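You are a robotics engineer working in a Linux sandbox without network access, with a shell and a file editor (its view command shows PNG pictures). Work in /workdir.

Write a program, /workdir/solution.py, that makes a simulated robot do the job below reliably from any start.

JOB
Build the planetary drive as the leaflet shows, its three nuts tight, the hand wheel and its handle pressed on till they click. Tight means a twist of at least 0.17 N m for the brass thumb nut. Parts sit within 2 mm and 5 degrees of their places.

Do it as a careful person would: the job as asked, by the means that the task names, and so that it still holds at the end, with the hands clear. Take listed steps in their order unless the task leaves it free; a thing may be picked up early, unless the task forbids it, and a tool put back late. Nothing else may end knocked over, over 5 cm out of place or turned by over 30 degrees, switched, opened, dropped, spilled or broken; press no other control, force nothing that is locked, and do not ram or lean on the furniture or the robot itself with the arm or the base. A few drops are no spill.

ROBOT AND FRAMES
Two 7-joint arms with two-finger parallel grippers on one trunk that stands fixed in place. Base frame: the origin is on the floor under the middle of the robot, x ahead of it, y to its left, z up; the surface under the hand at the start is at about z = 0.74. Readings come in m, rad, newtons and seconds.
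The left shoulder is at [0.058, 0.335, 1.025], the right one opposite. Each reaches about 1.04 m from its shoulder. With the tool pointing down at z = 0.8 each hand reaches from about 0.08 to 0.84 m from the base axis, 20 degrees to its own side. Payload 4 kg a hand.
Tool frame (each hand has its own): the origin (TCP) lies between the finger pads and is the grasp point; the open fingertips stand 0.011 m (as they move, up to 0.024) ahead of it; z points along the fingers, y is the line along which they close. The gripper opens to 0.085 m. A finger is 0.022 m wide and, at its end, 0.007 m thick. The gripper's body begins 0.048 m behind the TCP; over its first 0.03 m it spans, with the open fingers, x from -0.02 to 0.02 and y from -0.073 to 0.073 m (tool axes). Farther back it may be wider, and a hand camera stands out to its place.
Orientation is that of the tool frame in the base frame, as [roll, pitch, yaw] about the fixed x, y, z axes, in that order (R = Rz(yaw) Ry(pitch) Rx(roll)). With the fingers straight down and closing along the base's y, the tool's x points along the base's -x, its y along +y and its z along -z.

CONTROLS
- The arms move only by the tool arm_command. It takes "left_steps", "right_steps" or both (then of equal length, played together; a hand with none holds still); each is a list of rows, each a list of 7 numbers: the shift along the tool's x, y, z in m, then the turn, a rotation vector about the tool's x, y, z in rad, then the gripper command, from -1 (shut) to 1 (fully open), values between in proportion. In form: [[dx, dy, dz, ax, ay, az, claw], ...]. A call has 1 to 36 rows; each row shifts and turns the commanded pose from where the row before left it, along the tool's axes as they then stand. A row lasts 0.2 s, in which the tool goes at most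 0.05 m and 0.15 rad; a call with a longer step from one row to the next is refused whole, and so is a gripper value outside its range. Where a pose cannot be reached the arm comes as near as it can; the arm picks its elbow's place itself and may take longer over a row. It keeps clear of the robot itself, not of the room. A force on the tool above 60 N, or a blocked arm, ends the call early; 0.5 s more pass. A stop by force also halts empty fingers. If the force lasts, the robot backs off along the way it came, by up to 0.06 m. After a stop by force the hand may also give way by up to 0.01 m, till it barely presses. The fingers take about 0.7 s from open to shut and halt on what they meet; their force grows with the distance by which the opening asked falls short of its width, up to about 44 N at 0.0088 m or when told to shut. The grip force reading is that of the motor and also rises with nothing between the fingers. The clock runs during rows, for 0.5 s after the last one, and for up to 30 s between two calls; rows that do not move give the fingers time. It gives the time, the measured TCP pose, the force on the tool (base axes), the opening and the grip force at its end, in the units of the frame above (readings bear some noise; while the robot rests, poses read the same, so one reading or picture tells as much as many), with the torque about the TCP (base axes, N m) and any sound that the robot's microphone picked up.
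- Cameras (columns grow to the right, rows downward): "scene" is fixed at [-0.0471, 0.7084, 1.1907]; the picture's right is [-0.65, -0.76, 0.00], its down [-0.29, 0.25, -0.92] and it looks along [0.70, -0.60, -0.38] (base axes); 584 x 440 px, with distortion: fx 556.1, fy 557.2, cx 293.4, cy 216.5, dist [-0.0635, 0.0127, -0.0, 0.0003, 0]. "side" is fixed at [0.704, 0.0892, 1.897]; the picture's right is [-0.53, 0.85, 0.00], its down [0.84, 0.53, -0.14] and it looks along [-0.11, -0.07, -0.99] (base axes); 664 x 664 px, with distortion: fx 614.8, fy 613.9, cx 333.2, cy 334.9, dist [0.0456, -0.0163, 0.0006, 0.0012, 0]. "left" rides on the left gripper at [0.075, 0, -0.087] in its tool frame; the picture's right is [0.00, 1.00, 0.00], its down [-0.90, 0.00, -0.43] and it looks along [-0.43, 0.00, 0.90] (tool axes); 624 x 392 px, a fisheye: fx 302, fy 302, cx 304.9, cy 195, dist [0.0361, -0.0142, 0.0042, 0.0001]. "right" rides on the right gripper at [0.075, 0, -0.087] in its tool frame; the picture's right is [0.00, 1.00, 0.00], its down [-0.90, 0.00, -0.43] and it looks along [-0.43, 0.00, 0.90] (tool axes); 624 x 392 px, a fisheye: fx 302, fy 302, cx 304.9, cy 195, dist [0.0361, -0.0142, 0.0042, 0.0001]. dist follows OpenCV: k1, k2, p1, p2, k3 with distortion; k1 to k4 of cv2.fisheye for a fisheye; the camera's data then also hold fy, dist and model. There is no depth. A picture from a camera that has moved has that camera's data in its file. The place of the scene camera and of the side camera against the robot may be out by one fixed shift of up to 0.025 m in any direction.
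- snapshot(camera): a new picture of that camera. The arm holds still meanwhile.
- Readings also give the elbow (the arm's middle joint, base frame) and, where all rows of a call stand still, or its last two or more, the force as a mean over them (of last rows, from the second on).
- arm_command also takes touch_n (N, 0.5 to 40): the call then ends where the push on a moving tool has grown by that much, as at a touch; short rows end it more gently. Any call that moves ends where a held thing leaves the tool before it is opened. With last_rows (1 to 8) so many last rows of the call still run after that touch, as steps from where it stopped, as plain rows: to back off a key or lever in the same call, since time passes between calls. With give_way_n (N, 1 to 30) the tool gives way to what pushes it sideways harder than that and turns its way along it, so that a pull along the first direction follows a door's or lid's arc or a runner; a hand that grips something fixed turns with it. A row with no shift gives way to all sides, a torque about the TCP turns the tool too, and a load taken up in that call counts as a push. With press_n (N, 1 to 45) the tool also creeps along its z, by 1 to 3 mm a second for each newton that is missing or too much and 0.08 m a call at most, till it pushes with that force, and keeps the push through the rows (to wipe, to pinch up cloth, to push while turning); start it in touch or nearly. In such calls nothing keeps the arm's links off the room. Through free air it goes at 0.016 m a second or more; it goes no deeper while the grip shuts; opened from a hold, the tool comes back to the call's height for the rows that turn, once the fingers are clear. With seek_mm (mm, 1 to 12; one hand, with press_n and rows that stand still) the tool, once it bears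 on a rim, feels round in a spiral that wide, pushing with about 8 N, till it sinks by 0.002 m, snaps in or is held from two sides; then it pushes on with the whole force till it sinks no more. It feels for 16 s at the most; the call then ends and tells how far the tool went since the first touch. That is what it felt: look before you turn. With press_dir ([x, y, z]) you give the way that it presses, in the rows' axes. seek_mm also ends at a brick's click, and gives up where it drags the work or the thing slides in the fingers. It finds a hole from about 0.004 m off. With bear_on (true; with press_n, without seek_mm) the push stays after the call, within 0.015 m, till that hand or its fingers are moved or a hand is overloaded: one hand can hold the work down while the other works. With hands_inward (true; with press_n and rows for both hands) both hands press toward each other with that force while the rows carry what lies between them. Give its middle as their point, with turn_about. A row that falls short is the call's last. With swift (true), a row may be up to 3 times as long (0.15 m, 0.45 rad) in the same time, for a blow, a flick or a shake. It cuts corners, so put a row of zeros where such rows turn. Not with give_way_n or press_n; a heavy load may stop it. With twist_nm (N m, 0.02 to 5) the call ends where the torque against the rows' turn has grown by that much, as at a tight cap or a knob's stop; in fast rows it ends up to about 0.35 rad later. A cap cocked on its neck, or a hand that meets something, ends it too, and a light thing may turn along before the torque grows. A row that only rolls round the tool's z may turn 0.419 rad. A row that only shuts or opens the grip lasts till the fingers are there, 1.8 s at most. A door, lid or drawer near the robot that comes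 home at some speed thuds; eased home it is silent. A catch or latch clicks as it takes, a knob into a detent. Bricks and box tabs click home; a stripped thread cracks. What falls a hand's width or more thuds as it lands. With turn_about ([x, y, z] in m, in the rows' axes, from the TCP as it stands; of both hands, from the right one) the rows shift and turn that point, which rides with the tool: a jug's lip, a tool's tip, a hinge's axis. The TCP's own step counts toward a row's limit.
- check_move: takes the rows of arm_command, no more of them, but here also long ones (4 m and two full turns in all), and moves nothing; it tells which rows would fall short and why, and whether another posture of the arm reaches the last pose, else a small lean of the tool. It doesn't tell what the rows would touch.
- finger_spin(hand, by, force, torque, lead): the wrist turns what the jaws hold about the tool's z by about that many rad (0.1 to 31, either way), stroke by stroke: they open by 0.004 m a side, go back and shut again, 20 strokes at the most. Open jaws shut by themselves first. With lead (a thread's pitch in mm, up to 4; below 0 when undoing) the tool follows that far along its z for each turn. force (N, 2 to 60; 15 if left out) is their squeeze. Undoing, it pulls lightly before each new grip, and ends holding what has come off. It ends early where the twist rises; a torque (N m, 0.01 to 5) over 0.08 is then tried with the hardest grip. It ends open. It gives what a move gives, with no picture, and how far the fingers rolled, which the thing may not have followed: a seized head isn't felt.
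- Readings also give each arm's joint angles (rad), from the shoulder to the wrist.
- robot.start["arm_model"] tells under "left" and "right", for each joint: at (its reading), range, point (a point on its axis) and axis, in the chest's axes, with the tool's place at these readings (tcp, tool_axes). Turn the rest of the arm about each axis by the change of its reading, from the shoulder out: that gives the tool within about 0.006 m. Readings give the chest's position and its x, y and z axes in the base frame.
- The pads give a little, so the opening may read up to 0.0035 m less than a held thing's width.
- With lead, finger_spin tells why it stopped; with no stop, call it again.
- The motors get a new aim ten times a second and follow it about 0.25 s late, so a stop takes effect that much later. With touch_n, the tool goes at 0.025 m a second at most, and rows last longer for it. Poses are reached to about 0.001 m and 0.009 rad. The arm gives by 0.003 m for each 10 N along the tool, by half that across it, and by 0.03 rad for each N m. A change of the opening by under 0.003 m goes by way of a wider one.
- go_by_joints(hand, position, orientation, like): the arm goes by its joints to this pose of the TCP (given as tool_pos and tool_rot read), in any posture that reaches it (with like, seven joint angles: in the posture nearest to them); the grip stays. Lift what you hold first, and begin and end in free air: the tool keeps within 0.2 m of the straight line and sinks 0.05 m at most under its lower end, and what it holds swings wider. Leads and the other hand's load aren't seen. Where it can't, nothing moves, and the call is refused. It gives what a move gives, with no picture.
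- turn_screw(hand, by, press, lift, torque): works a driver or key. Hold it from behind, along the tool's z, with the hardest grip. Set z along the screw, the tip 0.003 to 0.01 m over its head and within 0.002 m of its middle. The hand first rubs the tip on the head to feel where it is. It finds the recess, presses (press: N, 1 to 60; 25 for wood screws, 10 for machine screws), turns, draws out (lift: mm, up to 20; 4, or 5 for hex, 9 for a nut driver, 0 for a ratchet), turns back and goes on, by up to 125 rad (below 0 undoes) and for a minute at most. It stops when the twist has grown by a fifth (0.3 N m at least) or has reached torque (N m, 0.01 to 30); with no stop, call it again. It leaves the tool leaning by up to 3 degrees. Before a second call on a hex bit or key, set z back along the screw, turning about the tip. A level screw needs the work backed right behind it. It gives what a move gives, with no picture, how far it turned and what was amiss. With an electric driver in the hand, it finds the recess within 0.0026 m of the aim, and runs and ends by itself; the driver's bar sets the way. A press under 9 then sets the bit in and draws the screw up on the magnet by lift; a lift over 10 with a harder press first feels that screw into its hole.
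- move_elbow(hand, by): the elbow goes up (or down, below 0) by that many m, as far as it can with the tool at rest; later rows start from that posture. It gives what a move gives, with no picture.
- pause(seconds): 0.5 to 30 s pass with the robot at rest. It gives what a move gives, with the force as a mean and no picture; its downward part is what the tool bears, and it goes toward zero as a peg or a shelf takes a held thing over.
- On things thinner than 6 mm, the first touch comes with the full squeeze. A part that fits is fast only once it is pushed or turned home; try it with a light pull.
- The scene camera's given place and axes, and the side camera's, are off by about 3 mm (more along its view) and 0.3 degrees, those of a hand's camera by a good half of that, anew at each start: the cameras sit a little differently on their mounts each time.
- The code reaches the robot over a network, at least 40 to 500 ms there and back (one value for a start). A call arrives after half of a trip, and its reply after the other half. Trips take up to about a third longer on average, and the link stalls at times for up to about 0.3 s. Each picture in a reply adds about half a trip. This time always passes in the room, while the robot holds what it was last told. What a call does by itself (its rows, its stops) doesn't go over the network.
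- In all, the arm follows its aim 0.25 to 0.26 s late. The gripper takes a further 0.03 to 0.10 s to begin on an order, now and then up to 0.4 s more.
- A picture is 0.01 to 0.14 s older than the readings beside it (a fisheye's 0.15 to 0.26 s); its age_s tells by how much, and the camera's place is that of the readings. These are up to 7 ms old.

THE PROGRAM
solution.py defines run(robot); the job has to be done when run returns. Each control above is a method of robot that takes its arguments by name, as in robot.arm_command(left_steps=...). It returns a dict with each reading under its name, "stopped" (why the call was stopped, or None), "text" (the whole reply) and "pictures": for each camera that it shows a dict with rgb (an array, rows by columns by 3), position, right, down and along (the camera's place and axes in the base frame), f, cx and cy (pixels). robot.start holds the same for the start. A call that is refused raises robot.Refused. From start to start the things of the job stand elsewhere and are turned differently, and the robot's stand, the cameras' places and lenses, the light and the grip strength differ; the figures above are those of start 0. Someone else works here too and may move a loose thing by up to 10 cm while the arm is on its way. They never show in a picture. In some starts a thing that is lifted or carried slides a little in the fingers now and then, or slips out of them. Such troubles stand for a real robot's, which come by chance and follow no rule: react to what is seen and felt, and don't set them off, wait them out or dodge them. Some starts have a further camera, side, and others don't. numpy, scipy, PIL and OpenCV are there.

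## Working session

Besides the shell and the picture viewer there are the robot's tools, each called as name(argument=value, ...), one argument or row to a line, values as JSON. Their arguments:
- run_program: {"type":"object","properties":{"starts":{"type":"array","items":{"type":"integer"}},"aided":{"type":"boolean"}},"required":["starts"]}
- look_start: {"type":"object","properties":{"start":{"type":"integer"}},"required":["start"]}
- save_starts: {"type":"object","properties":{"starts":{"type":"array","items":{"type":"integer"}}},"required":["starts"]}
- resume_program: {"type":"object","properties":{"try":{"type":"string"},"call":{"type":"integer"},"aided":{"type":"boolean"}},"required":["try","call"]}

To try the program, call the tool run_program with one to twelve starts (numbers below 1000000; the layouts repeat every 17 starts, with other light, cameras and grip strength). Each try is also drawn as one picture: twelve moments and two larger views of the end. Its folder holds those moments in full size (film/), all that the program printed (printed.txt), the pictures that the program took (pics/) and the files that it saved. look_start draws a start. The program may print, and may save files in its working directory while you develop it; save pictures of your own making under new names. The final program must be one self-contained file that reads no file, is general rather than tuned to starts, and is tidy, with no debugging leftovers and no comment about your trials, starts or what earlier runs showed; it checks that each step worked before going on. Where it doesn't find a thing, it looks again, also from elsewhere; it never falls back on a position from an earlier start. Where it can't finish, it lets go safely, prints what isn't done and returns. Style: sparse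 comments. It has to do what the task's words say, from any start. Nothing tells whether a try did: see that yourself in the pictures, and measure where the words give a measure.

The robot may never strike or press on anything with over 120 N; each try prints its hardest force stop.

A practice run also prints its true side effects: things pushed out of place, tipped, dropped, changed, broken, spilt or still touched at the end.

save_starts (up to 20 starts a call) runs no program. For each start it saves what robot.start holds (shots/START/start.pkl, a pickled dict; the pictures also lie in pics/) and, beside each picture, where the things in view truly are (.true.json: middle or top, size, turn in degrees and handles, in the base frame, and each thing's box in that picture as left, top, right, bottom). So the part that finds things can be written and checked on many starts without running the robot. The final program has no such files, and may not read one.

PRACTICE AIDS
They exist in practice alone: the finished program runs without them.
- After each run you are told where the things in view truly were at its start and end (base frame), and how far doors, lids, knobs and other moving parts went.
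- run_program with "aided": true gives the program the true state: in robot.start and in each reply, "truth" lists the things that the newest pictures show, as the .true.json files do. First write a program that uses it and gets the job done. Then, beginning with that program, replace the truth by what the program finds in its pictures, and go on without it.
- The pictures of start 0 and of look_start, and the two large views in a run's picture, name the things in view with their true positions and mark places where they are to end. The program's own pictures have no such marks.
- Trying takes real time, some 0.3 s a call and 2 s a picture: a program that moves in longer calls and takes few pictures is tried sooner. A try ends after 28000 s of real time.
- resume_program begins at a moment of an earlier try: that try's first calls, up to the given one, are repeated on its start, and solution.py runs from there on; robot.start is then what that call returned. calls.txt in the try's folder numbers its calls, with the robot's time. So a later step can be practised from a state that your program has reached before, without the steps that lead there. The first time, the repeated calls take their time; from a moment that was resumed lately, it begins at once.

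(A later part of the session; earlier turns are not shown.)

View /tmp/a.png

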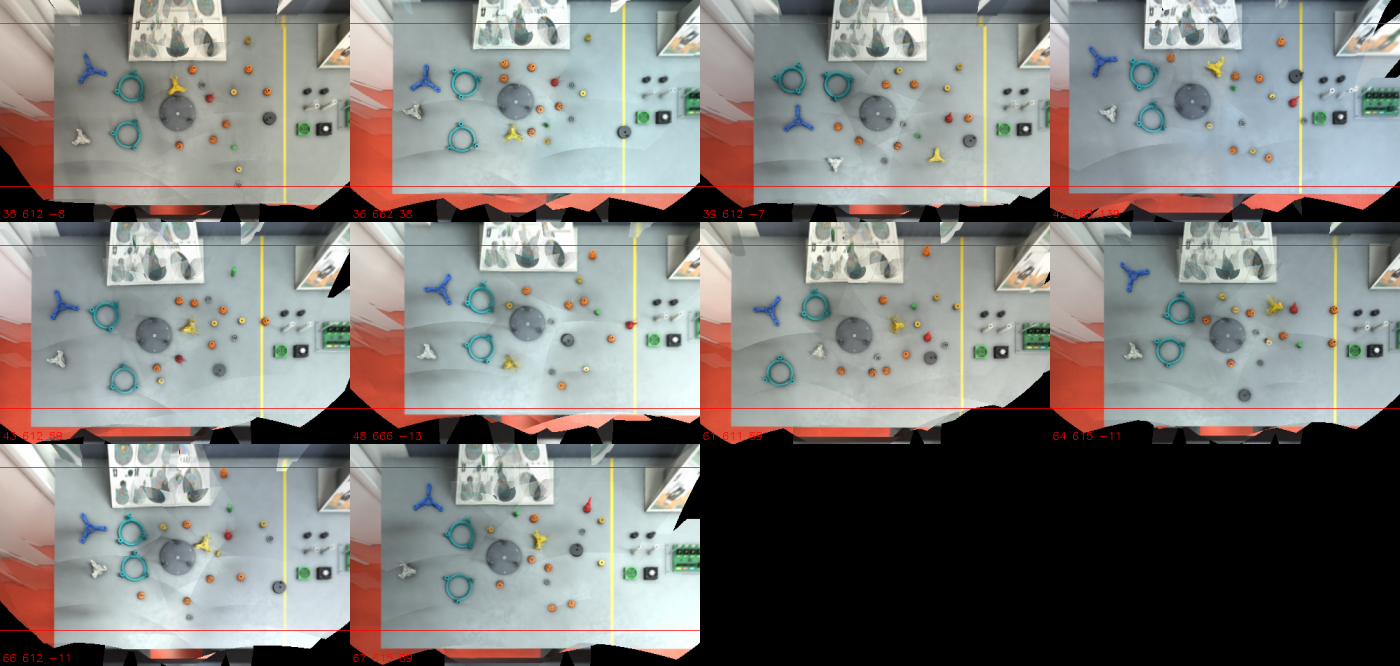

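```bash
cd /workdir; ls; wc -l src/*
```

```text
bak
dev
pics
runs
shots
solution.py
src
start0
   92 src/a_core.py
  109 src/b_shapes.py
   53 src/c_parts.py
  165 src/d_vision.py
  342 src/e_find.py
  186 src/f_arm.py
  251 src/g_plan.py
  182 src/h_bench.py
  175 src/i_hand.py
  331 src/j_job.py
 1886 total
```

```bash
cd /workdir; cat src/a_core.py src/b_shapes.py src/c_parts.py
```

```text
"""Builds the planetary drive shown on the leaflet. Lengths are in mm, angles in rad."""
import cv2
import numpy as np
from scipy.ndimage import grey_closing, label
from scipy.spatial import cKDTree
from scipy.spatial.transform import Rotation

UP = np.array([0.0, 0.0, 1.0])
DOWN = np.diag([-1.0, 1.0, -1.0])
THIRD = 2 * np.pi / 3
TOOTH = 2 * np.pi / 12


def rot(vector):
    return cv2.Rodrigues(np.array(vector, float))[0]


def rot_z(angle):
    return rot([0.0, 0.0, angle])


def rotvec(matrix):
    return Rotation.from_matrix(matrix).as_rotvec()


def frame(position, axes=None):
    T = np.eye(4)
    T[:3, 3] = position
    if axes is not None:
        T[:3, :3] = axes
    return T


def upright(x, y, z, yaw=0.0):
    return frame([x, y, z], rot_z(yaw))


def shifted(T, by):
    return frame(T[:3, 3] + by, T[:3, :3])


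def nudged(T, d):
    return frame(T[:3, 3] + d[:3], rot(d[3:6]) @ T[:3, :3])


def inverse(T):
    return frame(-T[:3, :3].T @ T[:3, 3], T[:3, :3].T)


def apply(T, points):
    return np.asarray(points, float) @ T[:3, :3].T + T[:3, 3]


def yaw_of(T):
    return np.arctan2(T[1, 0] - T[0, 1], T[0, 0] + T[1, 1])


def tilt_of(T):
    return np.arccos(np.clip(T[2, 2], -1, 1))


def wrap(angle, period=2 * np.pi):
    return (angle + period / 2) % period - period / 2


def polar(radius, angle):
    return np.array([radius * np.cos(angle), radius * np.sin(angle), 0.0 * angle]).T


def apart(a, b):
    return float(np.hypot(a[0] - b[0], a[1] - b[1]))


def fingertip(opening):
    """How far the fingertips stand ahead of the TCP."""
    return float(np.interp(opening, [0, 9, 20, 30, 40, 60, 85], [23.8, 24.2, 24.2, 23.6, 22.5, 18.8, 11.0]))


def finger_boxes(opening):
    """The fingers, their links and the palm as boxes (low corner, high corner) in the tool frame."""
    w, tip = opening / 2, fingertip(opening)
    half = np.array([[[-11, w, tip - 38], [11, w + 7.5, tip]],
                     [[-7.5, w + 7, tip - 40], [7.5, w + 14, tip - 4]],
                     [[-19.5, w, -80], [19.5, w + 16, tip - 33]],
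                     [[-14, w + 16, -80], [14, w + 37, tip - 37]],
                     [[-14, w, -100], [14, min(w + 50, 78), tip - 55]],
                     [[-14, w, -100], [14, min(w + 62, 78), tip - 70]],
                     [[-19.5, 0.6 * w, -80], [19.5, w, tip - 45]],
                     [[-20, 0, -100], [20, 45, -47]]])
    return np.vstack([half, np.sort(half * [1, -1, 1], axis=1)])


# ---------------------------------------------------------------- shapes of the parts

def circle(radius, at=(0.0, 0.0)):
    return polar(radius, np.linspace(0, 2 * np.pi, 48, endpoint=False))[:, :2] + np.asarray(at)[:2]


def toothed(count, flank):
    """Outline with a tooth on the x axis; flank lists (radius, half width) from the tooth's foot to its middle."""
    half = [(r, np.arcsin(w / r)) for r, w in flank]
    tooth = [(r, -a) for r, a in half] + half[::-1]
    return np.array([polar(r, a + 2 * np.pi * k / count)[:2] for k in range(count) for r, a in tooth])


def bar(start, end, half_width, angle):
    corners = np.array([[start, -half_width], [end, -half_width], [end, half_width], [start, half_width]])
    return corners @ rot_z(angle)[:2, :2].T


def resample(outline, spacing):
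    closed = np.vstack([outline, outline[:1]])
    run = np.r_[0, np.cumsum(np.linalg.norm(np.diff(closed, axis=0), axis=1))]
    at = np.linspace(0, run[-1], max(12, int(run[-1] / spacing)), endpoint=False) + 0.3

    def along(s):
        return np.stack([np.interp(s % run[-1], run, closed[:, i]) for i in (0, 1)], 1)

    tangent = along(at + 0.2) - along(at - 0.2)
    return along(at), tangent / np.linalg.norm(tangent, axis=1)[:, None]


class Shape:
    """A part as upright prisms (outline, bottom, top), less the prisms in `holes`."""
    CELL = 0.25

    def __init__(self, solids, holes=(), lines=(), spacing=1.0):
        self.radius = max(np.linalg.norm(o, axis=1).max() for o, _, _ in solids)
        self.levels = np.unique([z for _, a, b in [*solids, *holes] for z in (a, b)]).astype(float)
        self.height = max(b for _, _, b in solids)
        self.half = int(self.radius / self.CELL) + 3
        self.layers = np.zeros((len(self.levels) + 1, 2 * self.half + 1, 2 * self.half + 1), np.uint8)
        for value, prisms in ((1, solids), (0, holes)):
            for outline, bottom, top in prisms:
                corners = np.round((outline / self.CELL + self.half) * 16).astype(np.int32)
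                for i in range(*np.searchsorted(self.levels, [bottom, top]) + 1):
                    cv2.fillPoly(self.layers[i], [corners], value, shift=4)
        self.walls, rims = [], []
        for sign, prisms in ((1, solids), (-1, holes)):
            for outline, bottom, top in prisms:
                xy, tangent = resample(outline, spacing)
                tangent = np.c_[tangent, np.zeros(len(xy))]
                out = sign * np.cross(tangent, UP)
                if sign > 0:
                    self.walls.append((outline, bottom, top))
                for z in (bottom, top):
                    p = np.c_[xy, np.full(len(xy), z)]
                    sides = [a * out + b * UP for a in (-0.4, 0.4) for b in (-0.3, 0.3)]
                    filled = np.array([self.holds(p + s) for s in sides])
                    free = sum(s * ~f[:, None] for s, f in zip(sides, filled))
                    rims.append(np.c_[p, tangent, free][filled.sum(0) == 1])
        for outline, z in lines:
            xy, tangent = resample(outline, spacing)
            n = len(xy)
            rims.append(np.c_[xy, np.full(n, z), tangent, np.zeros((n, 3)), np.full(n, 0.3)])
        self.rims = np.vstack(rims)
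        line = np.arange(-self.radius, self.radius, min(2.5, self.radius / 8))
        xy = np.stack(np.meshgrid(line, line), -1).reshape(-1, 2)
        top = np.max([z * self.holds(np.c_[xy, np.full(len(xy), z - 0.1)]) for z in self.levels], axis=0)
        self.tops = np.c_[xy, top][top > 0]
        sides = [(resample(outline, 2.0)[0], z) for outline, bottom, top in solids for z in np.arange(top, bottom, -8)]
        self.hull = np.vstack([self.tops] + [np.c_[xy, np.full(len(xy), z)] for xy, z in sides])
        self.grain = max(1.5, self.radius / 22)
        line = np.arange(-self.radius, self.radius, self.grain)
        inside = np.stack(np.meshgrid(line, line, np.arange(0.5, self.height, self.grain)), -1).reshape(-1, 3)
        inside = inside[self.holds(inside)]
        self.middle = inside.mean(0)
        buried = np.all([self.holds(inside + self.grain * d) for d in (*np.eye(3), *-np.eye(3))], axis=0)
        self.skin = np.vstack([inside[~buried], self.rims[::2, :3]])

    def holds(self, p):
        ij = np.clip(np.rint(p[..., :2] / self.CELL).astype(int) + self.half, 0, 2 * self.half)
        return self.layers[np.searchsorted(self.levels, p[..., 2]), ij[..., 1], ij[..., 0]] > 0

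    def hides(self, points, eye):
        rays = eye - points
        rays /= np.linalg.norm(rays, axis=1)[:, None]
        reach = min(np.hypot(2 * self.radius, self.height), np.linalg.norm(eye - points.mean(0)))
        steps = np.r_[np.arange(0.5, 12, 0.7), np.arange(12, reach, 2.0)]
        return self.holds(points[:, None] + rays[:, None] * steps[:, None]).any(1)

    def edges(self, eye):
        """Edge points seen from `eye` (in the part's frame) and their directions."""
        found = [self.rims]
        for outline, bottom, top in self.walls:
            side = np.roll(outline, -1, 0) - outline
            to_eye = eye[:2] - outline
            front = side[:, 1] * to_eye[:, 0] - side[:, 0] * to_eye[:, 1] > 0
            before = np.roll(side, 1, 0)
            convex = before[:, 0] * side[:, 1] - before[:, 1] * side[:, 0] > 0
            z = np.arange(bottom + 1.2, top - 1.0, 1.2)
            for i in np.flatnonzero((front != np.roll(front, 1)) & convex):
                out = np.array([-to_eye[i, 1], to_eye[i, 0], 0.0]) / np.linalg.norm(to_eye[i])
                out *= 0.45 * np.sign(out[:2] @ (before[i] + side[i])[::-1].dot(np.diag([1, -1])))
                found.append(np.c_[np.tile(outline[i], (len(z), 1)), z, np.tile(np.r_[UP, out], (len(z), 1))])
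        found = np.vstack(found)
        lifted = found[:, :3] + found[:, 6:]
        seen = ~self.holds(lifted) & ~self.hides(lifted, eye)
        return found[seen, :3], found[seen, 3:6]


STUD_CIRCLE, PIN_CIRCLE, WHEEL_PIN = 62.0, 30.0, 17.4
SPOKES = (0.0, THIRD, 2 * THIRD)
GEAR = toothed(12, [(12.0, 1.9), (14.0, 1.7), (15.6, 0.9), (17.0, 0.3)])
PIN = circle(3.8, (WHEEL_PIN, 0)), 11.7, 26.5


def carrier(plate):
    solids = [(circle(13), plate - 4.8, plate), (circle(4.7), plate, plate + 13.5)]
    for a in SPOKES:
        at = polar(PIN_CIRCLE, a)
        solids += [(bar(0, PIN_CIRCLE, 8, a), plate - 4.8, plate), (circle(8, at), plate - 4.8, plate),
                   (circle(3.9, at), plate, plate + 16.5)]
    return solids


def make_shapes():
    studs = [polar(STUD_CIRCLE, a) for a in SPOKES]
    ring_gaps = toothed(36, [(43.3, 3.25), (47.7, 2.9)]) @ rot_z(np.pi / 36)[:2, :2].T
    return {
        'base': Shape([(circle(73.9), 0, 7.8), (circle(7), 7.8, 9), (circle(4.5), 9, 16.3)]
                      + [(circle(8.85, s), 7.8, 30.4) for s in studs] + [(circle(2.8, s), 30.4, 94) for s in studs],
                      lines=[(circle(4, -s), 7.8) for s in studs], spacing=1.5),
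        'bearing': Shape([(circle(12.9), 0, 7.8)], [(circle(5.2), 0, 7.8)], [(circle(10.9), 7.8), (circle(6.9), 7.8)]),
        'pulley carrier': Shape([(circle(19.7), 0, 14)] + carrier(18.8)),
        'ring': Shape([(circle(55), 0, 10)] + [(circle(8.9, s), 0, 24.6) for s in studs],
                      [(ring_gaps, 0, 10)] + [(circle(3.35, s), 0, 24.6) for s in studs], spacing=1.3),
        'planet': Shape([(GEAR, 0.4, 10), (circle(7.75), 10, 18)], [(circle(4.25), 0.4, 18)]),
        'sun carrier': Shape([(GEAR, 0.4, 10), (circle(10), 10, 20.2)] + carrier(25)),
        'sun': Shape([(GEAR, 0.4, 10), (circle(9.8), 10, 24.3), (circle(4.8), 24.3, 41.2), (circle(3.9), 41.2, 49.6)]),
        'bridge': Shape([(circle(18.75), 0, 6.9)] + [(bar(0, STUD_CIRCLE, 6.85, a), 0, 6.9) for a in SPOKES]
                        + [(bar(20.4, 43.3, 4.7, a), 6.9, 12.7) for a in SPOKES]
                        + [(circle(9.85, s), 0, 6.9) for s in studs],
                        [(circle(13.7), 2.5, 6.9), (circle(6.7), 0, 2.5)] + [(circle(3.7, s), 0, 6.9) for s in studs],
                        spacing=1.3),
        'nut': Shape([(circle(8), 0, 5), (circle(11.5), 5, 14.7)], [(circle(3.55), 0, 14.7)]),
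        'wheel': Shape([(toothed(18, [(24.7, 3.5), (25.4, 2.3), (26.75, 1.2)]), 0, 11.7),
                        PIN], [(circle(4.05), 0, 11.7)]),
        'pin': Shape([PIN]),
        'handle': Shape([(circle(7.9), 0, 18), (circle(9.3), 18, 23.8)]),
    }


class Sheet:
    """The A3 leaflet; its frame lies in the middle of its foot, x up the page."""

    def __init__(self):
        self.rim, self.along = (np.c_[a, np.zeros(len(a))] for a in resample(bar(0, 297, 210, 0), 4))
        self.hull = np.mgrid[0:300:6, -210:211:6, 0:1].reshape(3, -1).T

    def edges(self, eye):
        return self.rim, self.along
```

```bash
cd /workdir; cat src/c_parts.py src/d_vision.py
```

```text
STUD_CIRCLE, PIN_CIRCLE, WHEEL_PIN = 62.0, 30.0, 17.4
SPOKES = (0.0, THIRD, 2 * THIRD)
GEAR = toothed(12, [(12.0, 1.9), (14.0, 1.7), (15.6, 0.9), (17.0, 0.3)])
PIN = circle(3.8, (WHEEL_PIN, 0)), 11.7, 26.5


def carrier(plate):
    solids = [(circle(13), plate - 4.8, plate), (circle(4.7), plate, plate + 13.5)]
    for a in SPOKES:
        at = polar(PIN_CIRCLE, a)
        solids += [(bar(0, PIN_CIRCLE, 8, a), plate - 4.8, plate), (circle(8, at), plate - 4.8, plate),
                   (circle(3.9, at), plate, plate + 16.5)]
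    return solids


def make_shapes():
    studs = [polar(STUD_CIRCLE, a) for a in SPOKES]
    ring_gaps = toothed(36, [(43.3, 3.25), (47.7, 2.9)]) @ rot_z(np.pi / 36)[:2, :2].T
    return {
        'base': Shape([(circle(73.9), 0, 7.8), (circle(7), 7.8, 9), (circle(4.5), 9, 16.3)]
                      + [(circle(8.85, s), 7.8, 30.4) for s in studs] + [(circle(2.8, s), 30.4, 94) for s in studs],
                      lines=[(circle(4, -s), 7.8) for s in studs], spacing=1.5),
        'bearing': Shape([(circle(12.9), 0, 7.8)], [(circle(5.2), 0, 7.8)], [(circle(10.9), 7.8), (circle(6.9), 7.8)]),
        'pulley carrier': Shape([(circle(19.7), 0, 14)] + carrier(18.8)),
        'ring': Shape([(circle(55), 0, 10)] + [(circle(8.9, s), 0, 24.6) for s in studs],
                      [(ring_gaps, 0, 10)] + [(circle(3.35, s), 0, 24.6) for s in studs], spacing=1.3),
        'planet': Shape([(GEAR, 0.4, 10), (circle(7.75), 10, 18)], [(circle(4.25), 0.4, 18)]),
        'sun carrier': Shape([(GEAR, 0.4, 10), (circle(10), 10, 20.2)] + carrier(25)),
        'sun': Shape([(GEAR, 0.4, 10), (circle(9.8), 10, 24.3), (circle(4.8), 24.3, 41.2), (circle(3.9), 41.2, 49.6)]),
        'bridge': Shape([(circle(18.75), 0, 6.9)] + [(bar(0, STUD_CIRCLE, 6.85, a), 0, 6.9) for a in SPOKES]
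                        + [(bar(20.4, 43.3, 4.7, a), 6.9, 12.7) for a in SPOKES]
                        + [(circle(9.85, s), 0, 6.9) for s in studs],
                        [(circle(13.7), 2.5, 6.9), (circle(6.7), 0, 2.5)] + [(circle(3.7, s), 0, 6.9) for s in studs],
                        spacing=1.3),
        'nut': Shape([(circle(8), 0, 5), (circle(11.5), 5, 14.7)], [(circle(3.55), 0, 14.7)]),
        'wheel': Shape([(toothed(18, [(24.7, 3.5), (25.4, 2.3), (26.75, 1.2)]), 0, 11.7),
                        PIN], [(circle(4.05), 0, 11.7)]),
        'pin': Shape([PIN]),
        'handle': Shape([(circle(7.9), 0, 18), (circle(9.3), 18, 23.8)]),
    }


class Sheet:
    """The A3 leaflet; its frame lies in the middle of its foot, x up the page."""

    def __init__(self):
        self.rim, self.along = (np.c_[a, np.zeros(len(a))] for a in resample(bar(0, 297, 210, 0), 4))
        self.hull = np.mgrid[0:300:6, -210:211:6, 0:1].reshape(3, -1).T

    def edges(self, eye):
        return self.rim, self.along


# ---------------------------------------------------------------- pictures

class View:
    """One hand-camera picture. `tool` is the TCP's frame, `mount` the camera's frame in it."""

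    def __init__(self, picture, tool, mount, opening):
        self.rgb = np.ascontiguousarray(picture['rgb'])
        self.focal = np.array([picture['f'], picture.get('fy', picture['f'])], float)
        self.centre = np.array([picture['cx'], picture['cy']], float)
        self.dist = np.array(picture['dist'], float)
        self.tool, self.mount, self.opening = tool, mount, opening
        self.size = np.array(self.rgb.shape[1::-1])
        self.smooth = cv2.GaussianBlur(self.rgb.astype(np.float32), (0, 0), 0.6)
        self.field, self.tint = edge_field(self.smooth), None

    @property
    def camera(self):
        return self.tool @ self.mount

    def pixels(self, q):
        r = np.hypot(q[..., 0], q[..., 1]) + 1e-9
        angle = np.arctan2(r, q[..., 2])
        k, a2 = self.dist, angle * angle
        scale = angle * (1 + a2 * (k[0] + a2 * (k[1] + a2 * (k[2] + a2 * k[3])))) / r
        return q[..., :2] * scale[..., None] * self.focal + self.centre

    def project(self, points):
        return self.pixels(apply(inverse(self.camera), points))

    def sample(self, image, uv):
        uv = uv.astype(np.float32)
        return cv2.remap(image, uv[..., 0], uv[..., 1], cv2.INTER_LINEAR, borderMode=cv2.BORDER_REPLICATE)

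    def sees(self, points):
        """Which points lie inside the picture and are not behind the gripper."""
        uv = self.project(points)
        seen = ((uv > 3) & (uv < self.size - 4)).all(-1)
        seen &= np.linalg.norm((uv - self.centre) / self.focal, axis=-1) < 1.04
        eye = self.mount[:3, 3]
        ray = apply(inverse(self.tool), points) - eye
        ray[np.abs(ray) < 1e-6] = 1e-6
        for low, high in finger_boxes(self.opening):
            a, b = (low - 1 - eye) / ray, (high + 1 - eye) / ray
            enter, leave = np.minimum(a, b).max(-1), np.maximum(a, b).min(-1)
            seen &= (enter > leave) | (enter > 1)
        return seen


def visible_edges(shape, T, view, others=()):
    """Edge points of `shape` at T that the view shows, past the (shape, pose) pairs in `others`."""
    eye = view.camera[:3, 3]
    points, directions = shape.edges(apply(inverse(T), eye))
    world = apply(T, points)
    keep = view.sees(world) & (np.linalg.norm(
        view.project(apply(T, points + directions)) - view.project(world), axis=1)
        > 0.3 * view.focal[0] / np.linalg.norm(world - eye, axis=1))
    for other, pose in others:
        if keep.any():
            back = inverse(pose)
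            keep[keep] = ~other.hides(apply(back, world[keep] + 0.3 * UP), apply(back, eye))
    return points[keep], directions[keep]


def image_normals(view, to_camera, points, directions):
    uv = view.pixels(apply(to_camera, points))
    along = view.pixels(apply(to_camera, points + 0.1 * directions)) - uv
    along /= np.linalg.norm(along, axis=1)[:, None] + 1e-12
    return uv, along[:, ::-1] * [1, -1]


def nearest_edges(view, uv, normal, reach):
    """For each point, the offset along its normal to the likeliest edge, and a weight for it."""
    steps = np.arange(-np.ceil(reach) - 1.5, np.ceil(reach) + 1.6, 0.5)
    profile = view.sample(view.smooth, uv[:, None] + normal[:, None] * steps[:, None])
    slope = np.linalg.norm(profile[:, 2:] - profile[:, :-2], axis=2)
    before, here, after = slope[:, :-2], slope[:, 1:-1], slope[:, 2:]
    at = steps[2:-2]
    peak = (here >= before) & (here > after)
    best = np.argmax(peak * np.sqrt(here) * np.exp(-0.5 * (at / (0.6 * reach)) ** 2), axis=1)
    pick = np.arange(len(uv)), best
    offset = at[best] + 0.25 * (before[pick] - after[pick]) / np.minimum(before[pick] - 2 * here[pick] + after[pick], -1e-3)
    strength = here[pick] ** 2
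    return offset, peak[pick] * strength / (strength + 8.0 ** 2)


def align(shape, views, place, spread, reaches=(4, 2.5, 1.5), others=()):
    """Edge fit. place(x, view) gives the part's pose and the camera's; spread is how free each of x is."""
    spread = np.asarray(spread, float)
    x, free = np.zeros(len(spread)), np.flatnonzero(spread)
    score, count = 0.0, 0

    def to_camera(x, view):
        part, camera = place(x, view)
        return inverse(camera) @ part

    for reach in reaches:
        edges = [(v, *visible_edges(shape, v.camera @ to_camera(x, v), v, others)) for v in views]
        edges = [e for e in edges if len(e[1]) > 5]
        if not edges:
            return x, 0.0, 0
        for _ in range(3):
            J, error, weight = [], [], []
            for view, points, directions in edges:
                uv, normal = image_normals(view, to_camera(x, view), points, directions)
                offset, trust = nearest_edges(view, uv, normal, reach)
                columns = []
                for i in free:
                    step = np.zeros(len(x))
                    step[i] = 1e-3 * spread[i]
                    columns.append(((view.pixels(apply(to_camera(x + step, view), points)) - uv) * normal).sum(1) * 1e3)
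                J.append(np.array(columns).T)
                error.append(offset)
                weight.append(trust)
            J, error, weight = np.vstack(J), np.concatenate(error), np.concatenate(weight)
            step, prior = np.zeros(len(free)), x[free] / spread[free]
            for _ in range(4):
                w = weight / (1 + ((error - J @ step) / (0.35 * reach)) ** 2)
                step = np.linalg.solve((J.T * w) @ J + np.eye(len(free)), (J.T * w) @ error - prior)
            x[free] += step * spread[free]
        score, count = float(np.mean(weight * np.exp(-((error - J @ step) / 0.8) ** 2))), len(error)
    return x, score, count


def fit_pose(shape, views, T, spread, reaches=(4, 2.5, 1.5), others=()):
    """Refines T; spread is per shift along and turn about the base axes. Gives the pose and a score, 0 to 1."""
    x, score, _ = align(shape, views, lambda x, view: (nudged(T, x), view.camera), spread, reaches, others)
    return nudged(T, x), score


def edge_field(image):
    """Per pixel, the doubled angle of the edge's normal as a vector of length 0 (flat) to 1."""
    gx, gy = (cv2.Sobel(image, cv2.CV_32F, *d) / 8 for d in ((1, 0), (0, 1)))
    xx, yy, xy = (gx * gx).sum(2), (gy * gy).sum(2), (gx * gy).sum(2)
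    total = xx + yy
    floor = 25 + 0.5 * cv2.GaussianBlur(total, (0, 0), 2.0)
    return cv2.GaussianBlur(np.dstack([xx - yy, 2 * xy]) / (total + floor)[..., None], (0, 0), 0.7)


def search(shape, views, T, radius, turns=(0.0,), others=(), axes=np.eye(3)[:2]):
    """Tries T at each of `turns` about its own axis, shifted along two axes. Gives the best pose and its support."""
    step = 1.4 * min(np.linalg.norm(v.camera[:3, 3] - T[:3, 3]) / v.focal[0] for v in views)
    line = np.arange(-np.ceil(radius / step), np.ceil(radius / step) + 1) * step
    shifts = np.stack(np.meshgrid(line, line), -1).reshape(-1, 2)
    shifts = shifts[np.linalg.norm(shifts, axis=1) <= radius + step / 2]
    best = (T, -1.0)
    for turn in turns:
        pose = T @ upright(0, 0, 0, turn)
        total, count = np.zeros(len(shifts)), 0
        for view in views:
            points, directions = visible_edges(shape, pose, view, others)
            every = len(points) // 300 + 1
            points, directions = points[::every], directions[::every]
            if len(points) < 5:
                continue
            uv, normal = image_normals(view, inverse(view.camera) @ pose, points, directions)
            moves = np.array([view.project(apply(pose, points) + a) - uv for a in axes])
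            field = view.sample(view.field, uv + np.tensordot(shifts, moves, 1))
            total += field[..., 0] @ (normal[:, 0] ** 2 - normal[:, 1] ** 2) + field[..., 1] @ (2 * normal.prod(1))
            count += len(points)
        i = np.argmax(total)
        if count and total[i] / count > best[1]:
            best = shifted(pose, shifts[i] @ axes), total[i] / count
    return best
```

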